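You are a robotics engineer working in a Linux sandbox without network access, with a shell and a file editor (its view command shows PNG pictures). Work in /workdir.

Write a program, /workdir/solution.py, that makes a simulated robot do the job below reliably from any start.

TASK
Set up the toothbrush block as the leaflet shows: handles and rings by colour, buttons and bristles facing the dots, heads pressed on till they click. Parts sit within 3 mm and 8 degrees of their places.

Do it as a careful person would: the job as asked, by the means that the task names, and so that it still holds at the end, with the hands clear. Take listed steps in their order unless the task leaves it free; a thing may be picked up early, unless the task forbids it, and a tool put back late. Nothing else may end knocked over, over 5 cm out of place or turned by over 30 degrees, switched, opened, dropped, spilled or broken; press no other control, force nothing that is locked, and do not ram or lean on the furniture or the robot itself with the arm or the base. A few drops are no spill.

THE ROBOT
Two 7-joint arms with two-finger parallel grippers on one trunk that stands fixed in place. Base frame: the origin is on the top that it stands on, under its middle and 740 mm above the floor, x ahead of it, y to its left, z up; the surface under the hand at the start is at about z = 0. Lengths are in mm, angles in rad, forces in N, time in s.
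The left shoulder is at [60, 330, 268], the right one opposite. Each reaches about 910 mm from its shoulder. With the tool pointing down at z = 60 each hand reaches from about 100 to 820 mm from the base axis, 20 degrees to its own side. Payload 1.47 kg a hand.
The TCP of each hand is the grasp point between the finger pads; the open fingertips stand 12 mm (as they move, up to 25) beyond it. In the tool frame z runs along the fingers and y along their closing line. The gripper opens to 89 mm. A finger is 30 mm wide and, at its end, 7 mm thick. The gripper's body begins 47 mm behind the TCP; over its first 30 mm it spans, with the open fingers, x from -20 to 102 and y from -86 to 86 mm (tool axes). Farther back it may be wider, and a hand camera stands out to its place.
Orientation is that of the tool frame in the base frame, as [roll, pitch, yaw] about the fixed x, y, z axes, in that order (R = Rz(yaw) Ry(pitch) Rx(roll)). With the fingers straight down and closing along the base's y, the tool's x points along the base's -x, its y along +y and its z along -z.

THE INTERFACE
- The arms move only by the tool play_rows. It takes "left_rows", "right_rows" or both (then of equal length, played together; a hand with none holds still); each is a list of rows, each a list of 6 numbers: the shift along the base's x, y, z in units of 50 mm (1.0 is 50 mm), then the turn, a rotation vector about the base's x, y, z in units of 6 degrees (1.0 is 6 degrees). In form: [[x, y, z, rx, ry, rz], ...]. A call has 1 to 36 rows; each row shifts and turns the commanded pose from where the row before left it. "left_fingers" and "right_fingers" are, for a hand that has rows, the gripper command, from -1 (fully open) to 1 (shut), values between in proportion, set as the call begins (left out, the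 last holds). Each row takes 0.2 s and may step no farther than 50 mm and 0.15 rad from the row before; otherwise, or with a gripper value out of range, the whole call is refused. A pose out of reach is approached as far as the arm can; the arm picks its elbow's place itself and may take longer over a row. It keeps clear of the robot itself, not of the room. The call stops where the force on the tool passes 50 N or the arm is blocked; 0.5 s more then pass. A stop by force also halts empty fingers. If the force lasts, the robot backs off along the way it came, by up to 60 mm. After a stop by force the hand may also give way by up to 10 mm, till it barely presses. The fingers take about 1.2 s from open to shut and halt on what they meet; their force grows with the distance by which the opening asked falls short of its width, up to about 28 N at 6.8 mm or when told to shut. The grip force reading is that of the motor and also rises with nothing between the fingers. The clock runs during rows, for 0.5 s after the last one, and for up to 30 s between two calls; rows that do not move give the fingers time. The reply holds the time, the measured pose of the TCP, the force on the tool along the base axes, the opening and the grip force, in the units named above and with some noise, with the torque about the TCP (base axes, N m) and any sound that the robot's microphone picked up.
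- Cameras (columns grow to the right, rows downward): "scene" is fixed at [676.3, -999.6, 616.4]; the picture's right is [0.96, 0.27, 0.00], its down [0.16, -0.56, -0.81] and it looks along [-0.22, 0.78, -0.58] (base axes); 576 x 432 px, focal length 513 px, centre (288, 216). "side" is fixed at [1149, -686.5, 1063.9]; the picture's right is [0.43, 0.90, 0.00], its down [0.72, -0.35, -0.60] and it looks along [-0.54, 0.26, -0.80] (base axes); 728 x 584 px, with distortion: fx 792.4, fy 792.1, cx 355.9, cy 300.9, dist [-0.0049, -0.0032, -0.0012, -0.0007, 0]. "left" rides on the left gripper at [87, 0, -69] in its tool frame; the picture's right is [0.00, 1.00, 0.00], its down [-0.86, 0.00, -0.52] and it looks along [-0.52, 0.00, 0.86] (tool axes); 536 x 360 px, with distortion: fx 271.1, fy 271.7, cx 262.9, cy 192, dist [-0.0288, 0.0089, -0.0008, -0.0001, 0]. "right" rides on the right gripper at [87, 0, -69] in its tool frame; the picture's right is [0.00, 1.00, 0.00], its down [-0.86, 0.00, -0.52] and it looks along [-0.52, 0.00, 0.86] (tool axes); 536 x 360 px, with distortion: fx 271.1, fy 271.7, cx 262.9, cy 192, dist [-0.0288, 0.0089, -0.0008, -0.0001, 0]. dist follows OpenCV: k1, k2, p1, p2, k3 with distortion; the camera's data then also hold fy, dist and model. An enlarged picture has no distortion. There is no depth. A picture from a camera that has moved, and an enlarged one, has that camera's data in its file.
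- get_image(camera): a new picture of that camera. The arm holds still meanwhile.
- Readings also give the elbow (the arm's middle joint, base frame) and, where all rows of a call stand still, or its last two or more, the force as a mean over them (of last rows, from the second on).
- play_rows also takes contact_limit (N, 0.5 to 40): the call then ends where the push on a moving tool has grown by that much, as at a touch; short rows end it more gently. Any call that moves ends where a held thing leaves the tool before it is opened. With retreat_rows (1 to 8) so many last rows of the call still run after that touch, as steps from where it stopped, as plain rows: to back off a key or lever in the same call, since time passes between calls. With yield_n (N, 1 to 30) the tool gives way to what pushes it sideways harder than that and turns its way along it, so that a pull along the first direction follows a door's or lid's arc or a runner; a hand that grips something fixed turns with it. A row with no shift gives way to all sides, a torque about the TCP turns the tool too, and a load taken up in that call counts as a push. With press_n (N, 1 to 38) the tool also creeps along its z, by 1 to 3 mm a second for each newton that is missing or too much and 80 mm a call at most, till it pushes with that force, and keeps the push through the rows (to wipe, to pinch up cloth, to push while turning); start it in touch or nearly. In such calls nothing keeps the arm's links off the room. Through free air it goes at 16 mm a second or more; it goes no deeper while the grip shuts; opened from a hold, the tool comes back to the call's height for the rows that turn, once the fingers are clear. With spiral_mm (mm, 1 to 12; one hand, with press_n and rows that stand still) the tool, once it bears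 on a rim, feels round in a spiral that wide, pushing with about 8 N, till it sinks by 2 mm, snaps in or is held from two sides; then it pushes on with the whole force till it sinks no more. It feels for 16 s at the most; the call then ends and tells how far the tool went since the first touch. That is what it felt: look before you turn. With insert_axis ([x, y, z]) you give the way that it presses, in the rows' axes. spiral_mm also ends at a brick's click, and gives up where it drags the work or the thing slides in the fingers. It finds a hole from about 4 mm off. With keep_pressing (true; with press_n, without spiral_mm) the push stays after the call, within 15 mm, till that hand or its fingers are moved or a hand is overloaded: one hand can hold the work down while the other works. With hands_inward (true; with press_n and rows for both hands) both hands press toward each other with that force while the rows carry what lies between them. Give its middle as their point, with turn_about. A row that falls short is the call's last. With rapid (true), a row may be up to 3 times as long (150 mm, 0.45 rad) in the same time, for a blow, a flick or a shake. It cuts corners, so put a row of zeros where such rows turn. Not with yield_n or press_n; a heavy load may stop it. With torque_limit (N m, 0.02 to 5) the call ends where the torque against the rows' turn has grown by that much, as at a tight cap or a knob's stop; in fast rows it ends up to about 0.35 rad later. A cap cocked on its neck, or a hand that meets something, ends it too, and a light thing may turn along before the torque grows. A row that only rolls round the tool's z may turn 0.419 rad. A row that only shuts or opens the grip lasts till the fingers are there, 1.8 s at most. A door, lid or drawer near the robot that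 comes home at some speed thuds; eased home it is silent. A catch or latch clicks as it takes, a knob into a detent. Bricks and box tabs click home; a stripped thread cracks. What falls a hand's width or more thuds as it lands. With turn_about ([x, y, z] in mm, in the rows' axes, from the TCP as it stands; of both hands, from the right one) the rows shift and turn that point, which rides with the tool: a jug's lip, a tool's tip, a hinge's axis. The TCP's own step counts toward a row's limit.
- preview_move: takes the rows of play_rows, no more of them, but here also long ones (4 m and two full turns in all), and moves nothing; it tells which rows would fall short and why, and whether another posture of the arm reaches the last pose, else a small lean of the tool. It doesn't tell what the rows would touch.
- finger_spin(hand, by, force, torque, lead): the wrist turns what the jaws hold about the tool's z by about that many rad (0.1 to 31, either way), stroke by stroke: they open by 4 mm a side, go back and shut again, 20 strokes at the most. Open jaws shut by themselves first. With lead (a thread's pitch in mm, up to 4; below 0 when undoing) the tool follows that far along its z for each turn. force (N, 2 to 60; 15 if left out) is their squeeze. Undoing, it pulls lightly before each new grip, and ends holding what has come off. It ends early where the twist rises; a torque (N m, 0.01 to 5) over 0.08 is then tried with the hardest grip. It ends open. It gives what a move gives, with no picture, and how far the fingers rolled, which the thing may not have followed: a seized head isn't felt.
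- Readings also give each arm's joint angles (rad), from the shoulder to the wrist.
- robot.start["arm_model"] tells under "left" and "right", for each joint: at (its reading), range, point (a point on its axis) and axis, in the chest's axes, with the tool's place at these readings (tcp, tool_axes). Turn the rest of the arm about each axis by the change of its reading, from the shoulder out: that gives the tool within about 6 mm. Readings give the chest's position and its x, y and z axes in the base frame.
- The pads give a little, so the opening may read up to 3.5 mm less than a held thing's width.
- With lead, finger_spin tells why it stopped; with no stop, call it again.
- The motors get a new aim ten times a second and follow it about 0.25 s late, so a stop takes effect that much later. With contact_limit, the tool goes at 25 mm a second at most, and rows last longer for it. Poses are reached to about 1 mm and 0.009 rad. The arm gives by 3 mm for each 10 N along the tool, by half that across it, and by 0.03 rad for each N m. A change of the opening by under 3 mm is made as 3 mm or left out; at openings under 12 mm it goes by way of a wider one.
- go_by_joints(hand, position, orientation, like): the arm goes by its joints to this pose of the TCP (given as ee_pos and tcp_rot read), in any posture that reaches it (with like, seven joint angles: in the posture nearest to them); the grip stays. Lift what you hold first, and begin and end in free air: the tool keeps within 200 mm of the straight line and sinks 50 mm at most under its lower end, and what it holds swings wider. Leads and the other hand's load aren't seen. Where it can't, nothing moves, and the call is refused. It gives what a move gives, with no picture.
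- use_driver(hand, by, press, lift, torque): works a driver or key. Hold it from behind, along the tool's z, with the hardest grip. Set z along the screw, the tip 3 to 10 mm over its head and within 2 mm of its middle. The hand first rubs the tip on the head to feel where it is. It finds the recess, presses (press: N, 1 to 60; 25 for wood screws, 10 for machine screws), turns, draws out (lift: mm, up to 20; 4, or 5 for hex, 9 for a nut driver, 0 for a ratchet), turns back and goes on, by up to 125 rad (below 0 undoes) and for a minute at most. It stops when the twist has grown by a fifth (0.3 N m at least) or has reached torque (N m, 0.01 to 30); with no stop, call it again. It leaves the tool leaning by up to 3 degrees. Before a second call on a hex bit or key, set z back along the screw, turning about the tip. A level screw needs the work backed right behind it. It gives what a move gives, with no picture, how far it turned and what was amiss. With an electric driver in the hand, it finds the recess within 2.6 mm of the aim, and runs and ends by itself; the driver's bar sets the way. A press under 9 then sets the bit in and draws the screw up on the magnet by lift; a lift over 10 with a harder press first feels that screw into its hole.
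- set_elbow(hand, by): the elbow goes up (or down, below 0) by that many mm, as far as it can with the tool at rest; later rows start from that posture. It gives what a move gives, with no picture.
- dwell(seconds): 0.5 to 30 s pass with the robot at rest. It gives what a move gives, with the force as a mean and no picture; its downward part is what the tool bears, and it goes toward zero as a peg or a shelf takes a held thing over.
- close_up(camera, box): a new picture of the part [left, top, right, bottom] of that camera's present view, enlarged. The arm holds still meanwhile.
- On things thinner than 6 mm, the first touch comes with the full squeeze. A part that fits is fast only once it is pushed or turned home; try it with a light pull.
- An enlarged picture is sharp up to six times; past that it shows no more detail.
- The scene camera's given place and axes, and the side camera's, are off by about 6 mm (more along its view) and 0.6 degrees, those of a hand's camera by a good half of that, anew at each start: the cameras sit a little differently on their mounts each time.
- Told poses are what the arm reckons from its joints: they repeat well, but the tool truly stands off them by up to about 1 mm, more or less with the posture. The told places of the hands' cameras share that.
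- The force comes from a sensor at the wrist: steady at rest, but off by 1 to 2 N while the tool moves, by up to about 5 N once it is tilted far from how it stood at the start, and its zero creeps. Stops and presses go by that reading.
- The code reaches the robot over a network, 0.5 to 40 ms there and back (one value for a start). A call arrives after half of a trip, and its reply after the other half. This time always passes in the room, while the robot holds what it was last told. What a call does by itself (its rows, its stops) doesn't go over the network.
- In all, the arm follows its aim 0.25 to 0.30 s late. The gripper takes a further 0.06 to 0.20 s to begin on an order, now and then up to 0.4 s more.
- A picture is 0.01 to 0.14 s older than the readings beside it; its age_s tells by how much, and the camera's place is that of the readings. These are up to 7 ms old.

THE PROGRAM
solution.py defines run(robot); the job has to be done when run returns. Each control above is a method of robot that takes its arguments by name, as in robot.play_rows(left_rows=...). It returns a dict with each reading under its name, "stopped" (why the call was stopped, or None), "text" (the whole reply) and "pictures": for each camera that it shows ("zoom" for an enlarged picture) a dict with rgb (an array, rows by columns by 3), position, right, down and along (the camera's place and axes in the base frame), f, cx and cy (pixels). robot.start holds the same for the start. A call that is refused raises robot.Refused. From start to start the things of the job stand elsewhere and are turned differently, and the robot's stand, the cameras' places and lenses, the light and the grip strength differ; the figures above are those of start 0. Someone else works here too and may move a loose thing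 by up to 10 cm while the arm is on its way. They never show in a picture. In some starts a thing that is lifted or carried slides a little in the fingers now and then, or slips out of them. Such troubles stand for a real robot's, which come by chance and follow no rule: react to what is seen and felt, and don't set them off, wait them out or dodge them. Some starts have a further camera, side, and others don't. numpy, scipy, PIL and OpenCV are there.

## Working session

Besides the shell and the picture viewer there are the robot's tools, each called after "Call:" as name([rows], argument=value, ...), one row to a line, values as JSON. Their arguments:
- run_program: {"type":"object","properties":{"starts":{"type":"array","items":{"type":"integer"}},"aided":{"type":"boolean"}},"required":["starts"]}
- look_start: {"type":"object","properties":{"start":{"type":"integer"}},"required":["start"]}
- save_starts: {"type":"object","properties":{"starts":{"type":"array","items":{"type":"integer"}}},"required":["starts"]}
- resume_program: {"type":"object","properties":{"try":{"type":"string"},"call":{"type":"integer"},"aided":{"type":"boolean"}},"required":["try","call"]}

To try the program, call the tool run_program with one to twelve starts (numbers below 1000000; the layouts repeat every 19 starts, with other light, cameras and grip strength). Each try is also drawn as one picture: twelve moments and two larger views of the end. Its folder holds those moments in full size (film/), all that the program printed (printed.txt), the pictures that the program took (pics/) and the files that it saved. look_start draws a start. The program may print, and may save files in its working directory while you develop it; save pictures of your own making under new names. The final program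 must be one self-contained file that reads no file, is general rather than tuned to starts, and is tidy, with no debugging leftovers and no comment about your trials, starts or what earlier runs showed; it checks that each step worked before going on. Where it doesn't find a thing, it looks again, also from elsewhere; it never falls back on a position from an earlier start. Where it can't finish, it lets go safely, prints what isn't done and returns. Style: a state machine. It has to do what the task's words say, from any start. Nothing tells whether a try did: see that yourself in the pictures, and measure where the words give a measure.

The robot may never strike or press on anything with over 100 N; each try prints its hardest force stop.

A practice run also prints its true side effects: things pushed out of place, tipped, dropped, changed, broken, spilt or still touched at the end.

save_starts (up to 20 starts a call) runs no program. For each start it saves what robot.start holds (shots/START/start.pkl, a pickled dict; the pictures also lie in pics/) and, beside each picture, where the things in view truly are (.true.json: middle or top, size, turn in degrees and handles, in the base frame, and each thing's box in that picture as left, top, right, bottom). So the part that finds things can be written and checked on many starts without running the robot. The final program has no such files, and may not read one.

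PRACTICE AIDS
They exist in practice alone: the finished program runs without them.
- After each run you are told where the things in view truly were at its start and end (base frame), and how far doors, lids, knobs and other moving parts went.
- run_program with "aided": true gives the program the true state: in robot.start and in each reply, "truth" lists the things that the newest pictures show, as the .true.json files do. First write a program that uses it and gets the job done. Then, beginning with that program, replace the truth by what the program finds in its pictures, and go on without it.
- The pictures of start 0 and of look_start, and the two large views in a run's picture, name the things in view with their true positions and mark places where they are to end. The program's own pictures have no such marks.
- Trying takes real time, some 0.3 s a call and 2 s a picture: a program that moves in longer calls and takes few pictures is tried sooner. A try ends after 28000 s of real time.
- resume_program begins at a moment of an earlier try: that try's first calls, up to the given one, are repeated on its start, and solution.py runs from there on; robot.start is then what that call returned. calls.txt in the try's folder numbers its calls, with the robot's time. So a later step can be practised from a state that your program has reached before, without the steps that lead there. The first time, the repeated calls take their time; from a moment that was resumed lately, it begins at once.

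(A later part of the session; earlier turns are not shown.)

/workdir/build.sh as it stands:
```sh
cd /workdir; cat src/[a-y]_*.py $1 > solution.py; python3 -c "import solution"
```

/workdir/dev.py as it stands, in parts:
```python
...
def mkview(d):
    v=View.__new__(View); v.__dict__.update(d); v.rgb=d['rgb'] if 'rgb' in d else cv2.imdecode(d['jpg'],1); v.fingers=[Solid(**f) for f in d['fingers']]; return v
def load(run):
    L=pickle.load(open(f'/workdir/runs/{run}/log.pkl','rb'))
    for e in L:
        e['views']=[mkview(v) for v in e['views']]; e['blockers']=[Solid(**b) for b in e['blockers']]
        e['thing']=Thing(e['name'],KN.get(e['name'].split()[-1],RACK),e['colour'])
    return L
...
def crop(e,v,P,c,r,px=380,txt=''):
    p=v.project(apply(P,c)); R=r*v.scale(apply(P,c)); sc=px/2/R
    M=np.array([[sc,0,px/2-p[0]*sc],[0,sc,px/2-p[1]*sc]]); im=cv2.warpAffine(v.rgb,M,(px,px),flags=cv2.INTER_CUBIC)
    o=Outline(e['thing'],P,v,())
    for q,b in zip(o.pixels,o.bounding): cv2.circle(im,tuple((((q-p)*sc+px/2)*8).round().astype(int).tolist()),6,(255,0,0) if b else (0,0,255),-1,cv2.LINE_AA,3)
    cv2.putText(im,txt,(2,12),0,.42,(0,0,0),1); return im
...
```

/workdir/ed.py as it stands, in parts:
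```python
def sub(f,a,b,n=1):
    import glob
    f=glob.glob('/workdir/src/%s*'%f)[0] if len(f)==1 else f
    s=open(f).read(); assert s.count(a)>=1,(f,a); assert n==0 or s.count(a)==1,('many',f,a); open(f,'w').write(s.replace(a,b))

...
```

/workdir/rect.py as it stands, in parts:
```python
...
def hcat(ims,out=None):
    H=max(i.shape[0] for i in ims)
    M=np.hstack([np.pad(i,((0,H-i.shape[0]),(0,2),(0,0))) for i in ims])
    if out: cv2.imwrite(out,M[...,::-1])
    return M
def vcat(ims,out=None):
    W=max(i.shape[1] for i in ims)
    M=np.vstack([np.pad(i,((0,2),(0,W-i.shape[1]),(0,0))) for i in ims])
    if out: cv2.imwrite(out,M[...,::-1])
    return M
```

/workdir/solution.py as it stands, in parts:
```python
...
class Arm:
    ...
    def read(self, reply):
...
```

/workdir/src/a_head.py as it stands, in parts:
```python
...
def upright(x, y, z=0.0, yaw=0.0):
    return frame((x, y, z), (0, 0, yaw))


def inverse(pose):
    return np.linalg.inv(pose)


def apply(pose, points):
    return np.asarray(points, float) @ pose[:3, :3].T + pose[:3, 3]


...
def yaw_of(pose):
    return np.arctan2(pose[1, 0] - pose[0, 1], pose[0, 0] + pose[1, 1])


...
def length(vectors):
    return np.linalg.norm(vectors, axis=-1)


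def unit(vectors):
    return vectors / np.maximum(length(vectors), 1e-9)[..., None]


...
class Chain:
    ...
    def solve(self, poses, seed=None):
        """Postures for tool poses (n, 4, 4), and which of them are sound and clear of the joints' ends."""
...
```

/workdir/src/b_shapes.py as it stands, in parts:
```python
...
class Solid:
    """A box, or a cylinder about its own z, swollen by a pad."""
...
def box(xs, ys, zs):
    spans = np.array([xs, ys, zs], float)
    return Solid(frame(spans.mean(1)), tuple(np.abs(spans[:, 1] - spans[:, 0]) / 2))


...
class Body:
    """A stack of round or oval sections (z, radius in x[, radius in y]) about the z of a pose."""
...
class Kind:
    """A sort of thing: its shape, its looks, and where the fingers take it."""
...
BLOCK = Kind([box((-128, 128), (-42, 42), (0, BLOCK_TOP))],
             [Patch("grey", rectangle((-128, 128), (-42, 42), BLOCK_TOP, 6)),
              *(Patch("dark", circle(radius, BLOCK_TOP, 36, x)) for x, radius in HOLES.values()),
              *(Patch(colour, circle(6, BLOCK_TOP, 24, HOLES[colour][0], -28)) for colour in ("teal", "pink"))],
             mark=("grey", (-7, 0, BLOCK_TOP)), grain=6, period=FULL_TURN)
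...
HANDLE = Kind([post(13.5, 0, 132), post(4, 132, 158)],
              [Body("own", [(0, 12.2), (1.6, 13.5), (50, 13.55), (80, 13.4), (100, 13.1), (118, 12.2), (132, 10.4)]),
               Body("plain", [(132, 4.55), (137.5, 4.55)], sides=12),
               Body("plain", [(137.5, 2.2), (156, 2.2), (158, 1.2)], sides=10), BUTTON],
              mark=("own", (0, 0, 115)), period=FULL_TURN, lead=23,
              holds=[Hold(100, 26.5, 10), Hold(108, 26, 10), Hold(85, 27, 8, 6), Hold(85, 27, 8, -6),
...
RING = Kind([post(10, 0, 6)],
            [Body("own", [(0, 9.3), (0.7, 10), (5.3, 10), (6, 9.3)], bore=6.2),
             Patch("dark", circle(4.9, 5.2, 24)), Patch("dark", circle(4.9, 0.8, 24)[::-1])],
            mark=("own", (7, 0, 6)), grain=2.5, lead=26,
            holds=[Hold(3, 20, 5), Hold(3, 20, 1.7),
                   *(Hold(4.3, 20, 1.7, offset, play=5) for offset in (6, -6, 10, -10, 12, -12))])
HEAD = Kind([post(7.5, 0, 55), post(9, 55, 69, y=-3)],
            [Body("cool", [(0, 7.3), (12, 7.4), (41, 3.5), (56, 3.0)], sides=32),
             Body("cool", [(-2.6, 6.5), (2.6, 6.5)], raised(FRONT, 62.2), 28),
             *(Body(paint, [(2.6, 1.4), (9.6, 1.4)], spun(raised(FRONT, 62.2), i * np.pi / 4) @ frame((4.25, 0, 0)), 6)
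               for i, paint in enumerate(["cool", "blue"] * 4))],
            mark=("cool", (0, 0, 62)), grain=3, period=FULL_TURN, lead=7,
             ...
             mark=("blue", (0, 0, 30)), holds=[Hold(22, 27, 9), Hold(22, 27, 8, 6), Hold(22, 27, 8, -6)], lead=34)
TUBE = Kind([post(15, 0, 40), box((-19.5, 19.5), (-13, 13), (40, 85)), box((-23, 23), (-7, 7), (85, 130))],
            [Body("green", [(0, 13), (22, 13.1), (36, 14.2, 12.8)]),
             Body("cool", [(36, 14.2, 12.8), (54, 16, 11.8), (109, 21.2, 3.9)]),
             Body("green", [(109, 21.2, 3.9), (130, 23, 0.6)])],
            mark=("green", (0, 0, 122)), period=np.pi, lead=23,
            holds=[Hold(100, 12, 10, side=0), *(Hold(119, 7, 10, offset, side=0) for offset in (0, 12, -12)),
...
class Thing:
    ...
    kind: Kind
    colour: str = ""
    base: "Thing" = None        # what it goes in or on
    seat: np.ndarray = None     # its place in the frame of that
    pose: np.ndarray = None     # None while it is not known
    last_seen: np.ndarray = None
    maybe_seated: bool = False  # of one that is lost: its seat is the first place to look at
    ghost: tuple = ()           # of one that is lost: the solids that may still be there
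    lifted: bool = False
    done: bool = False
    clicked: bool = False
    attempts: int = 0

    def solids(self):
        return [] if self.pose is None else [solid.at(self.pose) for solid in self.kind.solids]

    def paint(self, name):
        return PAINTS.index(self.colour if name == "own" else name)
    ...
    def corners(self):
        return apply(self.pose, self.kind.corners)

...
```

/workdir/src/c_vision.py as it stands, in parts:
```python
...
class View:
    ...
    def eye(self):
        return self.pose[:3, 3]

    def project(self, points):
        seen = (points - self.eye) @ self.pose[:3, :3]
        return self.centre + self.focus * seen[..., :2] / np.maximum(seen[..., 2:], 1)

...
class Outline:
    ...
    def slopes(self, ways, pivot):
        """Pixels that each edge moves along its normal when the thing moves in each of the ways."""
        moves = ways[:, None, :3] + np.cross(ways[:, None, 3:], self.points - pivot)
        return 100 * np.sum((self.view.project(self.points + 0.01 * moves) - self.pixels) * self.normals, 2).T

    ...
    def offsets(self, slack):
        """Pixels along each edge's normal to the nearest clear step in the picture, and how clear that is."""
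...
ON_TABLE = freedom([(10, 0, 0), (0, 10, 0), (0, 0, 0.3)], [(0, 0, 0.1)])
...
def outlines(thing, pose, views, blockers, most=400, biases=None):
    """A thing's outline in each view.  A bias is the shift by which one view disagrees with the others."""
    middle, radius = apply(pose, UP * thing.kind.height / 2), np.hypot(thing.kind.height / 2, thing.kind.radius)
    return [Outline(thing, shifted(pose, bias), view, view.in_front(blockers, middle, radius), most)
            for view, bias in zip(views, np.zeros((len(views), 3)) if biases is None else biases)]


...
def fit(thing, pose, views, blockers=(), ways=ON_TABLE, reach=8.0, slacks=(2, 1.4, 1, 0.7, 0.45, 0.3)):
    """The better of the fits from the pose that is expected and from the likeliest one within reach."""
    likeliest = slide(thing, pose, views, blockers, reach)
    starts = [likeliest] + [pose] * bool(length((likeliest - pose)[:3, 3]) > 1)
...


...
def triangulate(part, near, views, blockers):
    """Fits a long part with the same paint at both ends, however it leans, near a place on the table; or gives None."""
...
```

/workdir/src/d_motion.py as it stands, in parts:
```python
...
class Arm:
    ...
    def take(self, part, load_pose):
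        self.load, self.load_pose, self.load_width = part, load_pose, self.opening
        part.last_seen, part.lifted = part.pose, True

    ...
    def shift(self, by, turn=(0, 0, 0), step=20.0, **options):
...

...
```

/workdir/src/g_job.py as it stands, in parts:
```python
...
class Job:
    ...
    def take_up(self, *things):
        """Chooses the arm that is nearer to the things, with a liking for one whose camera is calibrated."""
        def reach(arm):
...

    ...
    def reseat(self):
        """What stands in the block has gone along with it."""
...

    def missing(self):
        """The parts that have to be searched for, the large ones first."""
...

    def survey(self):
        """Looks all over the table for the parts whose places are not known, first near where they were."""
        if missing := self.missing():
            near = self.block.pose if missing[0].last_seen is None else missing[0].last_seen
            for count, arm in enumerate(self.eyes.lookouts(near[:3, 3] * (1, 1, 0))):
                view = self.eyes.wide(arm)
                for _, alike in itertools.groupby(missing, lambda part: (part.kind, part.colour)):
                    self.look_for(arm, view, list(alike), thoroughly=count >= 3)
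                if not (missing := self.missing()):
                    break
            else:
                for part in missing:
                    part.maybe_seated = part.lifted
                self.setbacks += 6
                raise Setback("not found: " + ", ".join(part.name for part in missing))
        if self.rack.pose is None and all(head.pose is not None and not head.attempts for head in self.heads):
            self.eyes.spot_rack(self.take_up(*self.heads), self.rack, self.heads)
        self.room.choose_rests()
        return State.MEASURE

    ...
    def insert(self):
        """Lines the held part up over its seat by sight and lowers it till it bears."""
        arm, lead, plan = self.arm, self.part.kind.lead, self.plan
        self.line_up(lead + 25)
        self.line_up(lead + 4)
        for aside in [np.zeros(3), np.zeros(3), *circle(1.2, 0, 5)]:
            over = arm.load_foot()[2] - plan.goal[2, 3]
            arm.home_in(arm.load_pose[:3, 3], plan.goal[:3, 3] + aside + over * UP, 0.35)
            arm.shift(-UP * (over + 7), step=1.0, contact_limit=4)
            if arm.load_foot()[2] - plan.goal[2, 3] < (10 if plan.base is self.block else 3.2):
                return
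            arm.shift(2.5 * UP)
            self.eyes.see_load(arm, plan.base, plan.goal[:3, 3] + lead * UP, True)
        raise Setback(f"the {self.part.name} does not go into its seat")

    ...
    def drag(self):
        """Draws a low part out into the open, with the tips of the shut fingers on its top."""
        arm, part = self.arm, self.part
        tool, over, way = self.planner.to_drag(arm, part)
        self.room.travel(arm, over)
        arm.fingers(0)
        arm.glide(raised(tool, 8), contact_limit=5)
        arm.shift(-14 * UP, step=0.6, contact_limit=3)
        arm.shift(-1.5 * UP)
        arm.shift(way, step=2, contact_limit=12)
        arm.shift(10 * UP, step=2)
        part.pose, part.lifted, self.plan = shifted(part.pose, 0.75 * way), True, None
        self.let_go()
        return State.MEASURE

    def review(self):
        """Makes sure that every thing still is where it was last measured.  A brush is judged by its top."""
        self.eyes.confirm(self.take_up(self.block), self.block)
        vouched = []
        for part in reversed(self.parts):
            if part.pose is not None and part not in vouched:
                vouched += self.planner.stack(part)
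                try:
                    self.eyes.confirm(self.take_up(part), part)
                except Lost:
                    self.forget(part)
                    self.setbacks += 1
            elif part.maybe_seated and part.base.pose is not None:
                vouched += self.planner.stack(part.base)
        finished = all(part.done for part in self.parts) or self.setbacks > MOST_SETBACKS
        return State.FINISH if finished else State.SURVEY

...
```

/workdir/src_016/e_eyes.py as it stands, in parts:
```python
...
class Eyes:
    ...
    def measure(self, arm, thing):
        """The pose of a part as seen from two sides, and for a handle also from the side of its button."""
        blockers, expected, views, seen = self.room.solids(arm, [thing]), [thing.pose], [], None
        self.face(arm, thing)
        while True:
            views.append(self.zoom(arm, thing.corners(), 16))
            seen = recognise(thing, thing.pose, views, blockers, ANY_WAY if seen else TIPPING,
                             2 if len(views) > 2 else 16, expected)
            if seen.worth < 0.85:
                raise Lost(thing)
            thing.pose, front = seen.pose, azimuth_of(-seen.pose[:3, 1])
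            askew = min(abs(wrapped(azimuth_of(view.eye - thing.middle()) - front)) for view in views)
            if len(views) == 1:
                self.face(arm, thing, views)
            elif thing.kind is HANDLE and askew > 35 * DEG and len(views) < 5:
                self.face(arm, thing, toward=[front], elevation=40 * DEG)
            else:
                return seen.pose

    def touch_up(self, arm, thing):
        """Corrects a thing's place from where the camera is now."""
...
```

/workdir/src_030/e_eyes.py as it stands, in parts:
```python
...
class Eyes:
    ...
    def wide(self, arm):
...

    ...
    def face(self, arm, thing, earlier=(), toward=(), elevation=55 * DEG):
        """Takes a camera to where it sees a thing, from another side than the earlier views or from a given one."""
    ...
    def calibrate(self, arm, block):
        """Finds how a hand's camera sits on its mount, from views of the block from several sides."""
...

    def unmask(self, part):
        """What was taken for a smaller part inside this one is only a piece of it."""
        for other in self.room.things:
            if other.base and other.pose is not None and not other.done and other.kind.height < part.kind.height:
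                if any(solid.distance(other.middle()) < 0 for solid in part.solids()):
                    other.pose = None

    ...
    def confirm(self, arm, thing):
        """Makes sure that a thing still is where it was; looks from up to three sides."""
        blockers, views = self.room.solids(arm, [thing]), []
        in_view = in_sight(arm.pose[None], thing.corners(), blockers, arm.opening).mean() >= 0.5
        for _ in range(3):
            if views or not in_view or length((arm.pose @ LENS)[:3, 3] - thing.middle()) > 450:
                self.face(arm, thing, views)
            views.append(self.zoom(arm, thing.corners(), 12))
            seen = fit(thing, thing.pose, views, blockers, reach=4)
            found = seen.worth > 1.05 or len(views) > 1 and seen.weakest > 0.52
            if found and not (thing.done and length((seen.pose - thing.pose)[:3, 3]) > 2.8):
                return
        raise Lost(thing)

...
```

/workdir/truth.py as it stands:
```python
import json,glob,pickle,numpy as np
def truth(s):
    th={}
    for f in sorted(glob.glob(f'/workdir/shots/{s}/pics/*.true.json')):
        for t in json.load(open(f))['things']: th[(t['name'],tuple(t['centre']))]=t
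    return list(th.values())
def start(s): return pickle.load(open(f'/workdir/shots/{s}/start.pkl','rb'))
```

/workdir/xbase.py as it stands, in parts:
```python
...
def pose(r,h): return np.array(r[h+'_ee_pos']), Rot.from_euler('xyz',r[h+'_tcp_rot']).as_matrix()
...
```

```bash
cd /workdir && cat dev.py ed.py x_dev.py x_drop.py; ls runs | tail -30
```

```text
import glob,time,sys,os
for _f in sorted(glob.glob('/workdir/src/[a-y]_*.py')): exec(compile(open(_f).read(),_f,'exec'))
from truth import *
from rect import hcat,vcat,rect
KN={'block':BLOCK,'handle':HANDLE,'ring':RING,'head':HEAD,'cover':COVER,'tube':TUBE,'beaker':BEAKER,'leaflet':LEAFLET}
def tthing(t):
    k=KN[t['name'].split()[-1]]; c=t['name'].split()[0]
    P=upright(*t['centre'][:2],t['centre'][2]-t['size'][2]/2,t['yaw']*DEG)
    if k is HEAD: P=P@frame((0,1,0))
    return Thing(t['name'],k,c,pose=P)
def draw(view,items,txt='',sc=1):
    im=cv2.resize(view.rgb,None,fx=sc,fy=sc,interpolation=cv2.INTER_AREA if sc<1 else cv2.INTER_CUBIC)
    for th,P,*bl in items:
        o=Outline(th,P,view,bl[0] if bl else ())
        for p,b in zip(o.pixels,o.bounding): cv2.circle(im,tuple((((p+.5)*sc-.5)*8).round().astype(int).tolist()),5,(255,0,0) if b else (0,0,255),-1,cv2.LINE_AA,3)
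    cv2.putText(im,txt,(2,12),0,.42,(255,255,255),3); cv2.putText(im,txt,(2,12),0,.42,(0,0,0),1)
    return im
def perr(P,Q): return (P[:3,3]-Q[:3,3]).round(1).tolist(), round(float(wrapped(yaw_of(P)-yaw_of(Q))/DEG),1)
def mkview(d):
    v=View.__new__(View); v.__dict__.update(d); v.rgb=d['rgb'] if 'rgb' in d else cv2.imdecode(d['jpg'],1); v.fingers=[Solid(**f) for f in d['fingers']]; return v
def load(run):
    L=pickle.load(open(f'/workdir/runs/{run}/log.pkl','rb'))
    for e in L:
        e['views']=[mkview(v) for v in e['views']]; e['blockers']=[Solid(**b) for b in e['blockers']]
        e['thing']=Thing(e['name'],KN.get(e['name'].split()[-1],RACK),e['colour'])
    return L
def show(L,idx,out='pics/m.png',cols=3,key='out',sc=1):
    ims=[draw(v,[(L[i]['thing'],L[i][key],L[i]['blockers'])],f"{i} {L[i]['name']}",sc) for i in idx for v in L[i]['views']]
    vcat([hcat(ims[i:i+cols]) for i in range(0,len(ims),cols)],out)
def finals(L): return [i for i,e in enumerate(L) if len(e['views'])>1 and (i+1==len(L) or len(L[i+1]['views'])==1)]
def crop(e,v,P,c,r,px=380,txt=''):
    p=v.project(apply(P,c)); R=r*v.scale(apply(P,c)); sc=px/2/R
    M=np.array([[sc,0,px/2-p[0]*sc],[0,sc,px/2-p[1]*sc]]); im=cv2.warpAffine(v.rgb,M,(px,px),flags=cv2.INTER_CUBIC)
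    o=Outline(e['thing'],P,v,())
    for q,b in zip(o.pixels,o.bounding): cv2.circle(im,tuple((((q-p)*sc+px/2)*8).round().astype(int).tolist()),6,(255,0,0) if b else (0,0,255),-1,cv2.LINE_AA,3)
    cv2.putText(im,txt,(2,12),0,.42,(0,0,0),1); return im
def wides(run):
    out=[]
    for f in sorted(glob.glob(f'/workdir/runs/{run}/pics/*.png')):
        if f.endswith(('left.png','right.png')):
            d=json.load(open(f[:-4]+'.json')); d['rgb']=cv2.imread(f)[...,::-1]; v=View(d,opening=89); v.file=f; out.append(v)
    return out
def picfiles(run):
    """call number -> picture file"""
    fs=sorted(glob.glob(f'/workdir/runs/{run}/pics/*.png'),key=lambda f:int(f.split('/')[-1].split('_')[0])); fs=[f for f in fs if '/000_' not in f]
    cs=[int(l.split()[0]) for l in open(f'/workdir/runs/{run}/calls.txt') if l.split()[-1] in('close_up','get_image')]
    assert len(fs)==len(cs),(len(fs),len(cs)); return dict(zip(cs,fs))
def fview(f,mount=np.eye(4),opening=89):
    d=json.load(open(f[:-4]+'.json')); d['rgb']=cv2.imread(f)[...,::-1]; return View(d,mount,opening)
def sub(f,a,b,n=1):
    import glob
    f=glob.glob('/workdir/src/%s*'%f)[0] if len(f)==1 else f
    s=open(f).read(); assert s.count(a)>=1,(f,a); assert n==0 or s.count(a)==1,('many',f,a); open(f,'w').write(s.replace(a,b))

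def cut(f,a,b,new):
    import glob
    f=glob.glob('/workdir/src/%s*'%f)[0]; s=open(f).read(); i=s.index(a); j=s.index(b,i) if b else len(s)
    open(f,'w').write(s[:i]+new+s[j:])


import pickle, traceback, sys
TRUTH={}; LOG=[]; CALLS=[0]; CAP=2700; T0=time.time()
def nearest_truth(thing,pose):
    key=thing.name.split()[-1]
    c=[t for L in TRUTH.values() for t in L if t['name'].endswith(key) and (key not in('handle','ring') or t['name'].startswith(thing.colour))]
    return min(c,key=lambda t:length(np.array(t['centre'])-apply(pose,UP*thing.kind.height/2))) if c else None
def terr(thing,pose):
    t=nearest_truth(thing,pose); m=apply(pose,(0,-1.*(thing.kind is HEAD),thing.kind.height/2))
    if t is None: return '@%s y%.1f t%.1f'%(' '.join('%.1f'%x for x in m),yaw_of(pose)/DEG,tilt_of(pose)/DEG)
    return 'err %s y%.1f t%.1f/%s'%(' '.join('%.1f'%x for x in m-t['centre']), wrapped(yaw_of(pose)-t['yaw']*DEG,thing.kind.period or 1e-9)/DEG, tilt_of(pose)/DEG,t['tilt'])
class Spy:
    def __init__(s,r): s.r=r; s.start=r.start; s.Refused=r.Refused; s.note(r.start)
    def note(s,rep):
        for n in {t['name'] for t in rep.get('truth',())}: TRUTH[n]=[t for t in rep['truth'] if t['name']==n]
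    def __getattr__(s,n):
        def f(**k):
            if time.time()-T0>CAP: raise KeyboardInterrupt('dev cap')
            rep=getattr(s.r,n)(**k); s.note(rep); CALLS[0]+=1
            if 'clock' in rep:
                h=k.get('hand') or ('left' if 'left_rows' in k else 'right')
                x={a[:70]:str(b)[:90] for a,b in rep.items() if not a.startswith(('left_','right_','chest','stopped')) and 'allow' not in a and 'so far' not in a and a not in('text','truth','pictures','clock')}
                if x or rep['stopped'] or 'press_n' in k or k.get('contact_limit') in(4,18,24,30) or k.get(h+'_fingers')==1:
                    print('    #%d'%CALLS[0],sys._getframe(3).f_code.co_name,{a:b for a,b in k.items() if a in('contact_limit','press_n')} or '',rep[h+'_ee_pos'],'F',rep[h+'_wrist_force'],'w',rep[h+'_grip_width'],(rep['stopped'] or '').replace('the force on the tool changed by as much as was asked','TOUCH').split('; the commanded')[0],x or '')
            return rep
        return f
def slim(v):
    if not hasattr(v,'jpg'): v.jpg=cv2.imencode('.jpg',v.rgb,[cv2.IMWRITE_JPEG_QUALITY,96,cv2.IMWRITE_JPEG_SAMPLING_FACTOR,cv2.IMWRITE_JPEG_SAMPLING_FACTOR_444])[1]
    return {k:x for k,x in v.__dict__.items() if k not in('tones','paints','fingers','rgb')}|{'fingers':[f.__dict__ for f in v.fingers]}
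def spy_fit(fn):
    def g(thing,pose,views,blockers=(),ways=ON_TABLE,reach=8.,*a,**k):
        f=fn(thing,pose,views,blockers,ways,reach,*a,**k); by=sys._getframe(1).f_code.co_name
        if by not in('recognise','spot_large','calibrate','find_button') and sys._getframe(2).f_code.co_name not in('recognise','fit_held'):
            LOG.append(dict(name=thing.name,colour=thing.colour,by=by,pose=pose,views=[slim(v) for v in views],blockers=[b.__dict__ for b in blockers],ways=ways,reach=reach,out=f.pose,truth=nearest_truth(thing,f.pose)))
            print('  [%d] #%d'%(len(LOG)-1,CALLS[0]),by,thing.name.replace("brush's ",''),len(views),'p%.2f s%.2f sh%.2f'%(f.painted,f.sharp,f.share),'d',*(f.pose-pose)[:3,3].round(1),terr(thing,f.pose))
        return f
    return g
fit=spy_fit(fit); recognise=spy_fit(recognise)
_held=fit_held
def fit_held(part,views,blockers,felt):
    def see_held(): return spy_fit(lambda *a:_held(part,views,blockers,felt))(part,part.pose,views,blockers,np.zeros((5,6)),2 if felt else 9)
    return (lambda:see_held())()
def spy_state(n):
    fn=getattr(Job,n)
    def g(self):
        print(n.upper(),self.part.name if self.part else '','#%d'%CALLS[0],'%ds'%(time.time()-T0))
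        try: r=fn(self)
        except Setback: raise
        except Exception: print(traceback.format_exc()); raise
        if n=='make_plan' and r is State.PICK:
            p=self.plan; print('  plan',p.arm.name,'%.1f'%p.cost,tuple(p.hold.__dict__.values()),'lean %.0f'%(180-tilt_of(p.grip)/DEG),p.over_part.round(1),p.over_goal.round(1),'' if p.base else 'RELAY %s'%p.goal[:3,3].round())
        if n=='measure' and self.part and self.part.pose is not None and length((self.part.base.pose@self.part.seat-self.part.pose)[:3,3])<30:
            P=inverse(self.part.base.pose@self.part.seat)@self.part.pose; print('  seat',P[:3,3].round(1),('y%.1f'%(self.twist(self.part)/DEG))*bool(self.part.kind.period)+('/%.1f'%(self.twist(self.part.base)/DEG))*(self.part.kind is HEAD),r)
        return r
    setattr(Job,n,g)
for st in State:
    if st.value: spy_state(st.value)
def run(robot):
    try: Job(Spy(robot)).run()
    except BaseException: print(traceback.format_exc())
    pickle.dump(LOG[:400],open('log.pkl','wb')); print(' '*3000)

# practice only: drops parts on purpose, to exercise the recovery
_place=Job.place; _init=Job.__init__; _measure=Job.measure; _survey=Job.survey; MOST_SETBACKS=80
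def init(self,robot):
    _init(self,robot); self.rng=np.random.default_rng(int(abs(robot.start['left_ee_pos'][0])*10)+SEED); P=self.parts
    self.drops={P[i].name:n for i,n in DROPS.items()}
    if ONLY: self.parts=[P[i] for i in ONLY]
def place(self):
    arm,part,rng=self.arm,self.part,self.rng
    if self.drops.get(part.name) and self.plan.base:
        self.drops[part.name]-=1; phase=rng.choice(['lift','travel','travel','over','lineup'])
        if phase=='travel':
            r=self.room.route(arm,self.plan.over_goal)
            if r is not None: arm.swing(arm.joints+(r[0]-arm.joints)*rng.uniform(.3,.9))
        elif phase!='lift': self.room.travel(arm,self.plan.over_goal)
        if phase=='lineup': arm.glide(raised(self.plan.goal,part.kind.lead+rng.uniform(25,40))@inverse(arm.load_pose))
        else: arm.shift(np.zeros(3),rng.normal(0,7*DEG,3)*(1,1,0))
        print('DROP:',part.name,phase,arm.load_foot().round())
        arm.fingers(arm.opening+12); arm.shift(15*UP); arm.fingers(0)
    return _place(self)
def skip(self,part):
    print('SKIP:',part.name); self.parts.remove(part)
    for p in list(self.parts):
        if p.base is part: skip(self,p)
def measure(self):
    if ONLY and self.heads[0] in self.parts: self.parts=[p for p in self.parts if p.kind is not HEAD]
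    if self.part in self.parts and self.part.attempts>8 and not self.part.done: skip(self,self.part)
    return _measure(self)
def survey(self):
    try: return _survey(self)
    except Setback as e:
        for p in list(self.parts):
            if p.name in str(e) and 'not found' in str(e) and p in self.parts:
                p.gone=getattr(p,'gone',0)+1
                if p.gone>1: skip(self,p)
        raise
Job.__init__,Job.place,Job.measure,Job.survey=init,place,measure,survey
027_start25
027_start27
027_start28
027_start31
027_start32
027_start34
027_start35
027_start36
028_start28
029_start25
029_start28
029_start37
029_start38
029_start39
029_start40
029_start41
029_start43
029_start44
030_start25
030_start41
030_start43
030_start44
030_start46
030_start47
030_start48
030_start49
031_start47
032_start50
033_start51
033_start52
```

```bash
cd /workdir && cat > t39.py <<'EOF'
from dev import *
C=pickle.load(open('o38.pkl','rb'))
th=Thing('tube',TUBE)
rows=[];ims=[]
for out,vs,bs,tr in C:
    vs=[mkview(v) for v in vs]; bs=[Solid(**b) for b in bs]
    for v in vs:
        P=upright(*out[:2,3],0,yaw_of(out))
        f=fit(th,P,[v],bs,ON_TABLE,3); l,=outlines(th,f.pose,[v],bs,2000)
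        o,c=l.offsets(2.0); loc=apply(inverse(f.pose),l.points)
        rad=unit(loc*(1,1,0))@f.pose[:3,:3].T
        sl=100*np.sum((v.project(l.points+.01*rad)-l.pixels)*l.normals,1)
        for p,oo,cc,b,s in zip(loc,o,c,l.bounding,sl):
            if b and cc>.5 and s/l.scale>.5: rows.append((*p,oo/s))
        print('%.2f %.2f'%(f.sharp,f.painted),end=' | ')
        if len(ims)<4 and v is vs[0]:
            e={'thing':th}; ims.append(crop(e,v,f.pose,(0,0,22),36,380))
R=np.array(rows); ang=np.degrees(np.arctan2(abs(R[:,1]),abs(R[:,0])))
print()
for z in range(0,131,5):
    m=abs(R[:,2]-z)<2.5
    print(z,*['%5.1f(%3d)'%(np.median(R[m&k,3]) if (m&k).any() else 0,(m&k).sum()) for k in (ang<12,(ang>=12)&(ang<35),(ang>=35)&(ang<65),ang>=65)])
hcat(ims) ; vcat([hcat(ims)],'pics/m.png')
EOF
python3 t39.py
```

```text
0.56 0.81 | 0.61 0.85 | 0.51 0.88 | 0.58 0.83 | 0.48 0.88 | 0.52 0.86 | 0.47 0.75 | 0.58 0.81 | 0.53 0.83 | 0.56 0.90 | 0.57 0.72 | 0.51 0.90 | 0.48 0.89 | 0.51 0.85 | 0.49 0.73 | 0.48 0.89 | 
0   0.6( 48)   0.6( 71)   0.9(134)   1.3( 78)
5   0.0(  0)   0.6( 16)   1.3( 48)   0.0(  0)
10   0.0(  0)   1.1( 16)   1.2( 48)   0.0(  0)
15   0.0(  0)   1.0( 16)   1.4( 48)   0.0(  0)
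20   0.0(  0)   1.1( 19)   1.1( 55)   0.0(  0)
25   0.0(  0)   0.2( 27)   0.2( 42)   0.0(  0)
30   0.0(  0)  -0.1( 29)   0.8( 37)   0.0(  0)
35   0.2( 48)   0.5(110)   1.2(134)   1.5( 80)
40   0.7(  2)   0.6( 29)   1.9( 38)   0.0(  0)
45   0.5(  2)   0.6( 41)   1.9( 23)   0.0(  0)
50   0.4(  3)   0.5( 60)   2.2( 12)   0.0(  0)
55   0.3(  6)   0.4( 72)   2.2(  4)   0.0(  0)
60   0.2( 14)   0.4( 88)   0.0(  0)   0.0(  0)
65   0.1( 13)   0.2( 56)   0.0(  0)   0.0(  0)
70   0.1( 20)   0.3( 52)   0.0(  0)   0.0(  0)
75   0.0( 47)   1.0( 25)   0.0(  0)   0.0(  0)
80   0.0( 56)   1.5( 14)   0.0(  0)   0.0(  0)
85   0.2( 67)   2.4(  4)   0.0(  0)   0.0(  0)
90  -0.0( 71)   2.3(  2)   0.0(  0)   0.0(  0)
95   0.2( 72)   0.0(  0)   0.0(  0)   0.0(  0)
100   0.6( 71)   0.0(  0)   0.0(  0)   0.0(  0)
105  -0.1( 68)   0.0(  0)   0.0(  0)   0.0(  0)
110  -0.4(152)  -0.0( 32)   0.0( 32)   0.0( 16)
115  -0.1( 77)   0.0(  0)   0.0(  0)   0.0(  0)
120  -0.1( 69)   0.0(  0)   0.0(  0)   0.0(  0)
125  -0.1( 64)   0.0(  0)   0.0(  0)   0.0(  0)
130  -0.2( 48)   0.0(  0)   0.0(  0)  -0.0( 16)
```

View /workdir/pics/m.png

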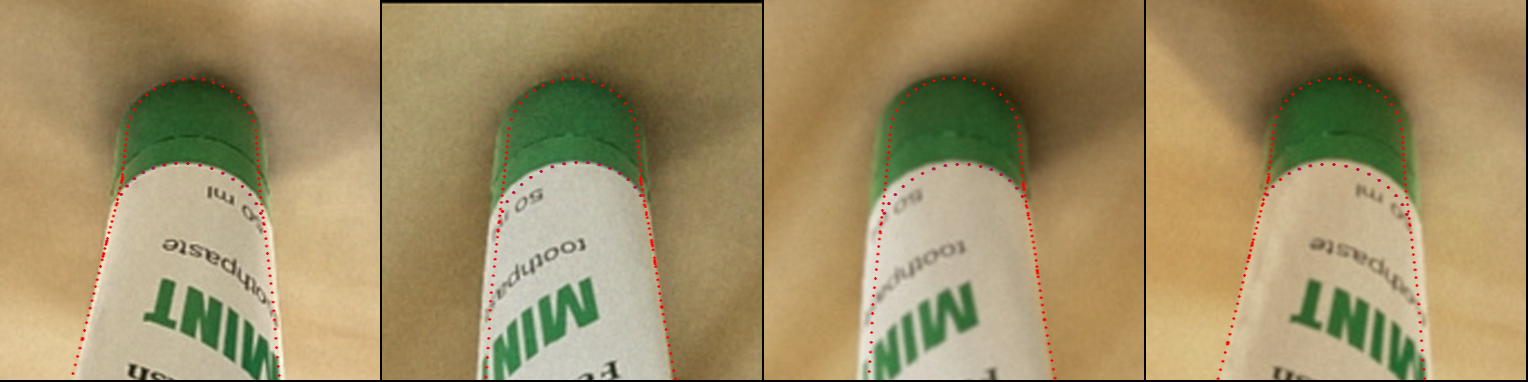

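```bash
cd /workdir && cat > t39.py <<'EOF'
from dev import *
C=pickle.load(open('o38.pkl','rb'))
def mk(p):
    r0,r1,r2,a36,b36,a54,b54,a80,b80,a109,b109,a130=p
    return Kind(TUBE.solids,[Body("green",[(0,r0),(20,r1),(21,r2),(36,a36,b36)]),Body("cool",[(36,a36,b36),(54,a54,b54),(80,a80,b80),(109,a109,b109)]),Body("green",[(109,a109,b109),(130,a130,0.6)])])
p=np.array([14.2,14.3,14.8,15.3,14.6,16.6,13.3,18.5,9.7,21,5,23.])
D=[]
for out,vs,bs,tr in C:
    bs=[Solid(**b) for b in bs]
    for v in vs: D.append([mkview(v),bs,upright(*out[:2,3],0,yaw_of(out))])
for it in range(6):
    th=Thing('tube',mk(p)); A=[];B=[];S=[]
    for d in D:
        v,bs,P=d
        f=fit(th,P,[v],bs,ON_TABLE,0); d[2]=f.pose; l,=outlines(th,f.pose,[v],bs,2000); S.append(f.sharp)
        o,c=l.offsets(1.2); loc=apply(inverse(f.pose),l.points)
        def radii(q):
            k=mk0(q); return np.column_stack([np.interp(loc[:,2],k[:,0],k[:,1]),np.interp(loc[:,2],k[:,0],k[:,2])])
        def mk0(q):
            r0,r1,r2,a36,b36,a54,b54,a80,b80,a109,b109,a130=q
            return np.array([(0,r0,r0),(20,r1,r1),(21,r2,r2),(36,a36,b36),(54,a54,b54),(80,a80,b80),(109,a109,b109),(130,a130,.6)])
        R0=radii(p); J=[]
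        for i in range(len(p)):
            q=p.copy(); q[i]+=.01; l2=loc.copy(); l2[:,:2]*=radii(q)/R0
            J.append(100*np.sum((v.project(apply(f.pose,l2))-l.pixels)*l.normals,1))
        J=np.array(J).T/l.scale; o=o/l.scale; w=np.sqrt(c*l.bounding/(1+(o/.5)**2)**2)
        N=l.slopes(ON_TABLE[[0,1,3]],f.pose[:3,3])/l.scale*w[:,None]; Q=np.linalg.qr(N)[0]
        J=J*w[:,None]; o=o*w
        A.append(J-Q@(Q.T@J)); B.append(o-Q@(Q.T@o))
    A=np.vstack(A);B=np.hstack(B)
    print(p.round(1).tolist(),np.round(S,2))
    p=p+np.linalg.solve(A.T@A+.5*np.eye(len(p)),A.T@B)
EOF
python3 t39.py
```

```text
[14.2, 14.3, 14.8, 15.3, 14.6, 16.6, 13.3, 18.5, 9.7, 21.0, 5.0, 23.0] [0.61 0.66 0.68 0.76 0.66 0.67 0.73 0.7  0.69 0.72 0.57 0.67 0.76 0.69
 0.7  0.78]
[14.3, 14.0, 14.8, 15.4, 14.5, 16.4, 13.7, 18.9, 9.7, 21.2, 4.4, 23.0] [0.71 0.76 0.82 0.83 0.75 0.73 0.81 0.8  0.78 0.76 0.73 0.76 0.81 0.81
 0.86 0.84]
[14.4, 13.9, 14.7, 15.4, 14.4, 16.4, 13.8, 19.0, 9.9, 21.3, 4.1, 22.9] [0.69 0.82 0.84 0.82 0.84 0.8  0.84 0.85 0.8  0.78 0.77 0.84 0.84 0.81
 0.86 0.85]
[14.4, 13.9, 14.7, 15.4, 14.4, 16.4, 13.8, 19.0, 10.0, 21.4, 4.0, 22.9] [0.68 0.82 0.85 0.84 0.86 0.81 0.84 0.85 0.8  0.79 0.78 0.84 0.85 0.82
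 0.83 0.86]
[14.4, 13.8, 14.7, 15.4, 14.4, 16.4, 13.8, 19.0, 10.0, 21.4, 4.0, 22.9] [0.68 0.83 0.85 0.84 0.85 0.8  0.84 0.84 0.8  0.8  0.77 0.84 0.85 0.82
 0.83 0.85]
[14.4, 13.8, 14.7, 15.4, 14.4, 16.4, 13.8, 19.0, 10.1, 21.4, 4.0, 22.9] [0.67 0.83 0.85 0.84 0.85 0.81 0.84 0.84 0.8  0.8  0.77 0.84 0.85 0.82
 0.83 0.85]
```

```bash
cd /workdir && cp -r src src_033 && cat > t40.py <<'EOF'
from dev import *
for r in sorted(glob.glob('runs/03*')+glob.glob('runs/029_*')+glob.glob('runs/027_*')):
    try: L=pickle.load(open(r+'/log.pkl','rb'))
    except Exception: continue
    print(r,['%.1f'%length(apply(e['out'],BLOCK.corners)-apply(e['pose'],BLOCK.corners)).max() for e in L if e['name']=='block' and e['by']=='confirm'])
EOF
python3 t40.py; grep -h "confirm block" runs/02[79]_*/printed.txt | cut -c1-120 | head -30; cat t37.py
```

```text
runs/030_start25 ['0.8', '1.5']
runs/030_start41 ['0.5', '0.5', '0.4', '0.5']
runs/030_start43 ['1.3']
runs/030_start44 ['0.9', '0.9']
runs/030_start46 ['0.8', '0.2', '0.2', '0.2', '0.4', '0.1', '0.2', '0.4', '0.2', '0.2', '0.4', '0.1', '0.3', '0.3']
runs/030_start47 ['0.4', '1.1', '0.8']
runs/030_start48 []
runs/030_start49 ['0.5']
runs/032_start50 ['0.4', '0.2', '0.4', '0.2', '0.5', '0.2', '0.3', '0.4', '0.5', '0.1', '0.5']
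runs/033_start51 ['0.4', '0.8', '0.8', '1.0', '1.6', '1.5', '1.9', '2.1', '2.3', '3.3', '3.9', '4.2', '4.4', '4.1', '4.9', '4.5', '5.9']
runs/033_start52 ['0.2', '0.5', '0.5', '0.7', '0.4', '0.3', '0.2', '0.4', '0.9', '0.3', '0.5', '0.3', '0.4', '0.4']
  [147] #511 confirm block 1 p0.71 s0.90 sh0.46 d -0.6 -0.4 -0.0 err -0.6 -0.4 -0.0 y0.0 t0.0/0
  [179] #653 confirm block 1 p0.77 s0.90 sh0.56 d 1.3 0.4 0.0 err 0.9 0.5 0.0 y0.1 t0.0/0
  [57] #176 confirm block 1 p0.82 s0.81 sh0.80 d 0.9 0.3 0.1 err 0.5 1.5 0.1 y-0.6 t0.0/0
  [103] #336 confirm block 1 p0.88 s0.85 sh0.67 d -1.4 -0.6 -0.1 err -1.8 0.6 -0.1 y-0.4 t0.0/0
  [122] #377 confirm block 1 p0.86 s0.96 sh0.91 d -0.5 -1.0 0.1 err -1.0 0.2 0.1 y-0.5 t0.0/0
  [147] #499 confirm block 1 p0.80 s0.75 sh0.52 d -0.9 -0.6 -0.0 err -1.4 0.6 -0.0 y-0.2 t0.0/0
  [175] #577 confirm block 1 p0.90 s1.00 sh0.83 d -0.1 0.4 -0.0 err -0.5 0.2 -0.0 y-0.5 t0.0/0
  [204] #696 confirm block 1 p0.91 s0.96 sh0.82 d 0.1 0.5 0.0 err -0.3 0.4 0.0 y-0.4 t0.0/0
  [227] #779 confirm block 1 p0.91 s0.96 sh0.82 d -0.0 0.8 0.0 err -0.6 0.4 0.0 y-0.4 t0.0/0
  [246] #857 confirm block 1 p0.92 s0.97 sh0.82 d -0.1 0.5 0.0 err -0.6 0.2 0.0 y-0.6 t0.0/0
  [310] #971 confirm block 1 p0.90 s0.98 sh0.88 d -0.3 0.6 0.0 err -0.8 0.3 0.0 y-0.5 t0.0/0
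  [350] #1049 confirm block 1 p0.91 s0.93 sh0.83 d 0.3 0.6 -0.0 err -0.2 0.3 -0.0 y-0.6 t0.0/0
  [390] #1126 confirm block 1 p0.86 s0.99 sh0.90 d 0.4 1.0 0.1 err -0.1 0.6 0.1 y-0.6 t0.0/0
  [418] #1185 confirm block 1 p0.84 s0.90 sh0.41 d -0.5 -0.1 0.0 err -1.1 -0.5 0.0 y-0.5 t0.0/0
  [129] #515 confirm block 1 p0.82 s0.91 sh0.55 d 0.3 -0.6 0.0 err 0.5 -0.5 0.0 y0.2 t0.0/0
  [145] #551 confirm block 1 p0.73 s0.84 sh0.58 d 1.3 -0.6 -0.0 err 1.5 -0.5 -0.0 y0.2 t0.0/0
  [125] #473 confirm block 1 p0.83 s0.97 sh0.86 d 0.0 -0.0 -0.1 err -0.2 0.3 -0.1 y-0.4 t0.0/0
  [143] #540 confirm block 1 p0.84 s0.98 sh0.82 d 0.6 0.3 -0.0 err -0.4 0.5 -0.0 y-0.4 t0.0/0
  [187] #697 confirm block 1 p0.75 s0.86 sh0.57 d -0.6 0.1 -0.0 err -0.3 0.5 -0.0 y-0.4 t0.0/0
  [149] #483 confirm block 1 p0.93 s0.88 sh0.47 d -0.3 0.0 0.0 err 0.3 -0.0 0.0 y0.0 t0.0/0
  [123] #436 confirm block 1 p0.94 s0.95 sh0.57 d 0.7 0.2 -0.0 err -0.7 0.1 -0.0 y0.0 t0.0/0
  [144] #493 confirm block 1 p0.87 s0.84 sh0.46 d 0.0 -0.2 -0.0 err -1.3 0.1 -0.0 y0.1 t0.0/0
  [138] #499 confirm block 1 p0.72 s0.91 sh0.55 d 0.6 -0.8 0.0 err -0.0 -1.3 0.0 y0.3 t0.0/0
  [127] #500 confirm block 1 p0.76 s0.81 sh0.46 d 0.1 -1.5 -0.0 err 1.1 -1.8 -0.0 y-0.3 t0.0/0
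  [145] #433 confirm block 1 p0.82 s0.78 sh0.39 d -0.3 -0.2 -0.0 err 0.1 0.1 -0.0 y0.2 t0.0/0
  [185] #554 confirm block 1 p0.88 s0.97 sh0.82 d 0.2 1.3 -0.0 err 0.3 0.3 -0.0 y0.3 t0.0/0
  [219] #665 confirm block 1 p0.67 s0.93 sh0.49 d 0.0 0.2 -0.0 err -0.0 0.1 -0.0 y0.2 t0.0/0
  [100] #322 confirm block 1 p0.82 s0.77 sh0.90 d 0.5 -1.1 -0.0 err -0.1 0.1 -0.0 y-0.3 t0.0/0
  [117] #360 confirm block 1 p0.68 s0.71 sh0.85 d -0.5 -0.7 -0.1 err -1.2 0.6 -0.1 y-0.3 t0.0/0
  [132] #396 confirm block 1 p0.83 s0.82 sh0.90 d 0.2 -1.0 -0.0 err -0.4 0.3 -0.0 y-0.3 t0.0/0
from dev import *
import multiprocessing as mp
def one(run):
    L=load(run); o=[]; seen=set()
    for i in finals(L):
        e=L[i]
        if e['by']!='measure' or e['thing'].kind not in(TUBE,HANDLE) or not e['truth']: continue
        c=np.array(e['truth']['centre']); key=(e['name'][-4:],c[2]//5)
        if key in seen or (e['thing'].kind is HANDLE and c[2]>70): continue
        seen.add(key); t=time.time(); f=triangulate(e['thing'],c*(1,1,0)+(31,-22,0),e['views'],e['blockers'])
        o.append('%s %s z%d n%d '%(run,key[0],c[2],len(e['views']))+('%.1f t%.0f/%s p%.2f s%.2f'%(length(apply(f.pose,UP*e['thing'].kind.height/2)-c),tilt_of(f.pose)/DEG,e['truth']['tilt'],f.painted,f.sharp) if f else 'None')+' %ds'%(time.time()-t))
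    return '\n'.join(o)
if __name__=='__main__':
    with mp.Pool(2) as p:
        for o in p.imap(one,sys.argv[1:]): print(o)
```

```bash
cd /workdir && cat > e.py <<'EOF'
from ed import *
sub('b','''box((-19.5, 19.5), (-13, 13), (40, 85)), box((-23, 23), (-7, 7), (85, 130))],
            [Body("green", [(0, 13), (22, 13.1), (36, 14.2, 12.8)]),
             Body("cool", [(36, 14.2, 12.8), (54, 16, 11.8), (109, 21.2, 3.9)]),
             Body("green", [(109, 21.2, 3.9), (130, 23, 0.6)])],''','''box((-19.5, 19.5), (-14, 14), (40, 85)), box((-23, 23), (-8, 8), (85, 130))],
            [Body("green", [(0, 14.4), (20, 13.9), (21, 14.7), (36, 15.4, 14.4)]),
             Body("cool", [(36, 15.4, 14.4), (54, 16.4, 13.8), (80, 19, 10), (109, 21.4, 4)]),
             Body("green", [(109, 21.4, 4), (130, 22.9, 0.6)])],''')
sub('b','''    lifted: bool = False
''','''    hunted: bool = False        # its pose comes from a hunt, so the next search is a survey
    lifted: bool = False
''')
sub('d','part.last_seen, part.lifted = part.pose, True','part.last_seen, part.lifted, part.hunted = part.pose, True, False')
sub('e','''    def unmask(self, part):''','''    def hunt(self, arm, part):
        """Looks from three sides for a long part that may lean or be stuck near where it was lost."""
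        probe, views = replace(part, pose=upright(*part.last_seen[:2, 3])), []
        for _ in range(3):
            self.face(arm, probe, views)
            views.append(self.wide(arm))
        seen = triangulate(part, probe.pose[:3, 3], views, self.room.solids(arm))
        if seen and seen.painted > 0.38 and seen.sharp > 0.43:
            part.pose = seen.pose

    def unmask(self, part):''')
sub('e','''        """Makes sure that a thing still is where it was; looks from up to three sides."""''','''        """Makes sure that a thing still is about where it was, from up to three sides; gives the pose seen."""''')
sub('e','''> 2.8):
                return
''','''> 2.8):
                return seen.pose
''')
sub('g','''        if missing := self.missing():
            near =''','''        for part in self.missing():
            if part.kind in (HANDLE, TUBE) and part.lifted and not part.hunted:
                part.hunted = True
                self.eyes.hunt(self.take_up(replace(part, pose=part.last_seen)), part)
            part.hunted = part.pose is not None
        if missing := self.missing():
            near =''')
sub('g','''        self.eyes.confirm(self.take_up(self.block), self.block)
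''','''        pose = self.eyes.confirm(self.take_up(self.block), self.block)
        if length(apply(pose, BLOCK.corners) - self.block.corners()).max() > 2.5:
            self.eyes.calibrate(self.arm, self.block)
            self.reseat()
''')
sub('g','(10 if plan.base is self.block else 3.2)','(3.2 if self.part.kind in (RING, HEAD) else 10)')
sub('g','arm.shift(way, step=2, contact_limit=12)','arm.shift(way, step=2, yield_n=5)')
EOF
python3 e.py && sh build.sh && grep -h -B2 -A12 "^DRAG" runs/033_start5*/printed.txt | cut -c1-200 | head -70
```

```text
  [692] #2220 measure pink cover 2 p0.99 s0.96 sh1.00 d 0.6 0.1 0.8 err 0.1 0.8 0.1 y-0.0 t89.8/90
MAKE_PLAN pink brush's cover #2220 3471s
DRAG pink brush's cover #2220 3472s
    #2222 drag  [409.5, -343.1, 232.0] F [0.8, -1.4, 0.0] w 0.0  
    #2224 drag {'contact_limit': 3} [409.6, -344.7, 50.7] F [0.4, -1.3, 0.2] w 0.0 stopped in row 17 (right hand): TOUCH 
    #2226 drag {'contact_limit': 12} [407.1, -362.7, 50.7] F [0.8, -1.3, -0.2] w 0.0 stopped in row 10 (right hand): the force on the tool passed its limit at 50 N (the readings are from after the sto
    #2228 let_go  [407.2, -362.3, 61.5] F [0.8, -1.1, -0.4] w 0.0  
MEASURE pink brush's cover #2231 3488s
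  [693] #2233 measure pink cover 1 p0.95 s0.94 sh0.96 d -1.5 1.4 0.1 err -0.8 0.0 1.0 y0.0 t90.1/90
  [694] #2235 measure pink cover 2 p0.98 s0.95 sh1.00 d 0.1 -0.3 -0.7 err -0.7 -0.2 0.5 y-0.0 t89.5/90
MAKE_PLAN pink brush's cover #2235 3492s
DRAG pink brush's cover #2235 3493s
    #2237 drag  [407.2, -358.6, 233.6] F [0.8, -0.8, -0.5] w 0.0  
    #2239 drag {'contact_limit': 3} [407.2, -358.4, 53.2] F [0.9, -1.4, 0.2] w 0.0 stopped in row 17 (right hand): TOUCH 
    #2243 let_go  [403.3, -378.5, 61.6] F [0.8, -1.4, -0.6] w 0.0  
MEASURE pink brush's cover #2246 3507s
  [695] #2248 measure pink cover 1 p1.00 s0.93 sh1.00 d 4.7 -7.7 -0.2 err -0.1 -0.5 -0.5 y0.0 t89.0/90
  [696] #2250 measure pink cover 2 p1.00 s0.93 sh1.00 d 0.1 0.6 0.7 err 0.1 -0.0 -0.0 y0.0 t89.6/90
MAKE_PLAN pink brush's cover #2250 3512s
  plan right 6.9 (22, 27, 8, 6, None, 9) lean 55 [ 0.1  0.   0.   2.1 -0.4  1.5 -0.5] [-0.3 -1.   0.   2.9  1.   1.4 -1.9] 
PICK pink brush's cover #2250 3515s
  [697] #2254 touch_up pink cover 1 p1.00 s1.00 sh0.31 d 0.4 -0.1 0.0 err 0.5 -0.1 -0.0 y0.0 t89.6/90
  [698] #2256 touch_up pink cover 1 p0.79 s0.97 sh1.00 d 0.8 0.5 0.0 err 0.9 0.4 -0.0 y0.0 t89.6/90
    #2265 grasp  [417.0, -365.8, 30.0] F [0.8, -1.4, 0.0] w 26.5  
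```

```bash
cd /workdir && awk 'length>120{print FILENAME":"FNR": "$0}' src/*.py; cat > unused.py <<'EOF'
import ast,re
s=open('solution.py').read(); t=ast.parse(s)
names=set()
for n in ast.walk(t):
    if isinstance(n,(ast.FunctionDef,ast.ClassDef)): names.add(n.name)
    if isinstance(n,ast.Name) and isinstance(n.ctx,ast.Store): names.add(n.id)
    if isinstance(n,ast.Attribute) and isinstance(n.ctx,ast.Store): names.add(n.attr)
    if isinstance(n,ast.arg): names.add(n.arg)
print([n for n in names if len(re.findall(r'\b%s\b'%n,s))<2])
for f in ast.walk(t):
    if isinstance(f,ast.FunctionDef):
        loads={n.id for n in ast.walk(f) if isinstance(n,ast.Name) and isinstance(n.ctx,ast.Load)}
        st={n.id for n in ast.walk(f) if isinstance(n,ast.Name) and isinstance(n.ctx,ast.Store)}|{a.arg for a in f.args.args}
        if st-loads-{'_','self'}: print(f.name,st-loads-{'_','self'})
EOF
python3 unused.py
```

```text
src/c_vision.py:204:     return max((refine(thing, start, views, blockers, ways, slacks) for start in starts), key=lambda seen: seen.evidence)
src/c_vision.py:349:         if support > 0.22 and all(length(ends - apply(other, [kind.mark[1], (0, 0, 0)])).max() > 20 for _, other in best):
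src/c_vision.py:367:     spots = spots[np.sum(np.where(painted(spots, 2 * (kind is TUBE)), 1, -9) * [view.sees(spots, blockers) for view in views], 0) > 1]
src/e_eyes.py:37:         pixels = picture["f"] * np.vstack([(seen[:, :2] + side) / np.maximum(seen[:, 2:], 20) for side in (-margin, margin)])
src/e_eyes.py:145:             rack.pose = max((fit(rack, guess, [view], blockers, reach=0) for guess in guesses), key=lambda seen: seen.sharp).pose
src/f_plan.py:64:             strain = 2 * np.maximum(np.abs(low[:, 6]) - 2.2, 0) + 2 * np.maximum(0.95 - high[:, 3], 0) + 0.05 * np.abs(low[:, 6])
src/f_plan.py:68:             costs[still] = np.where(usable, 10 / np.minimum(spare[still], 25) + strain + 2 * unseen + tried + 4 * np.abs(tools[still, 2, 1]), np.inf)
src/f_plan.py:86:         choices = [(0.4 * rank + 1.5 * (abs(lean) + abs(lean + own)) + lean ** 2 + (lean + own) ** 2, hold, wrapped(lean + own), azimuths)
src/f_plan.py:160:         costs, postures = self.descents(arm, tools, PRESS_OPENING, 115, BLOCK_TOP, head.corners(), self.stack(head.base))
['__post_init__']
likely_attitudes {'row'}
```

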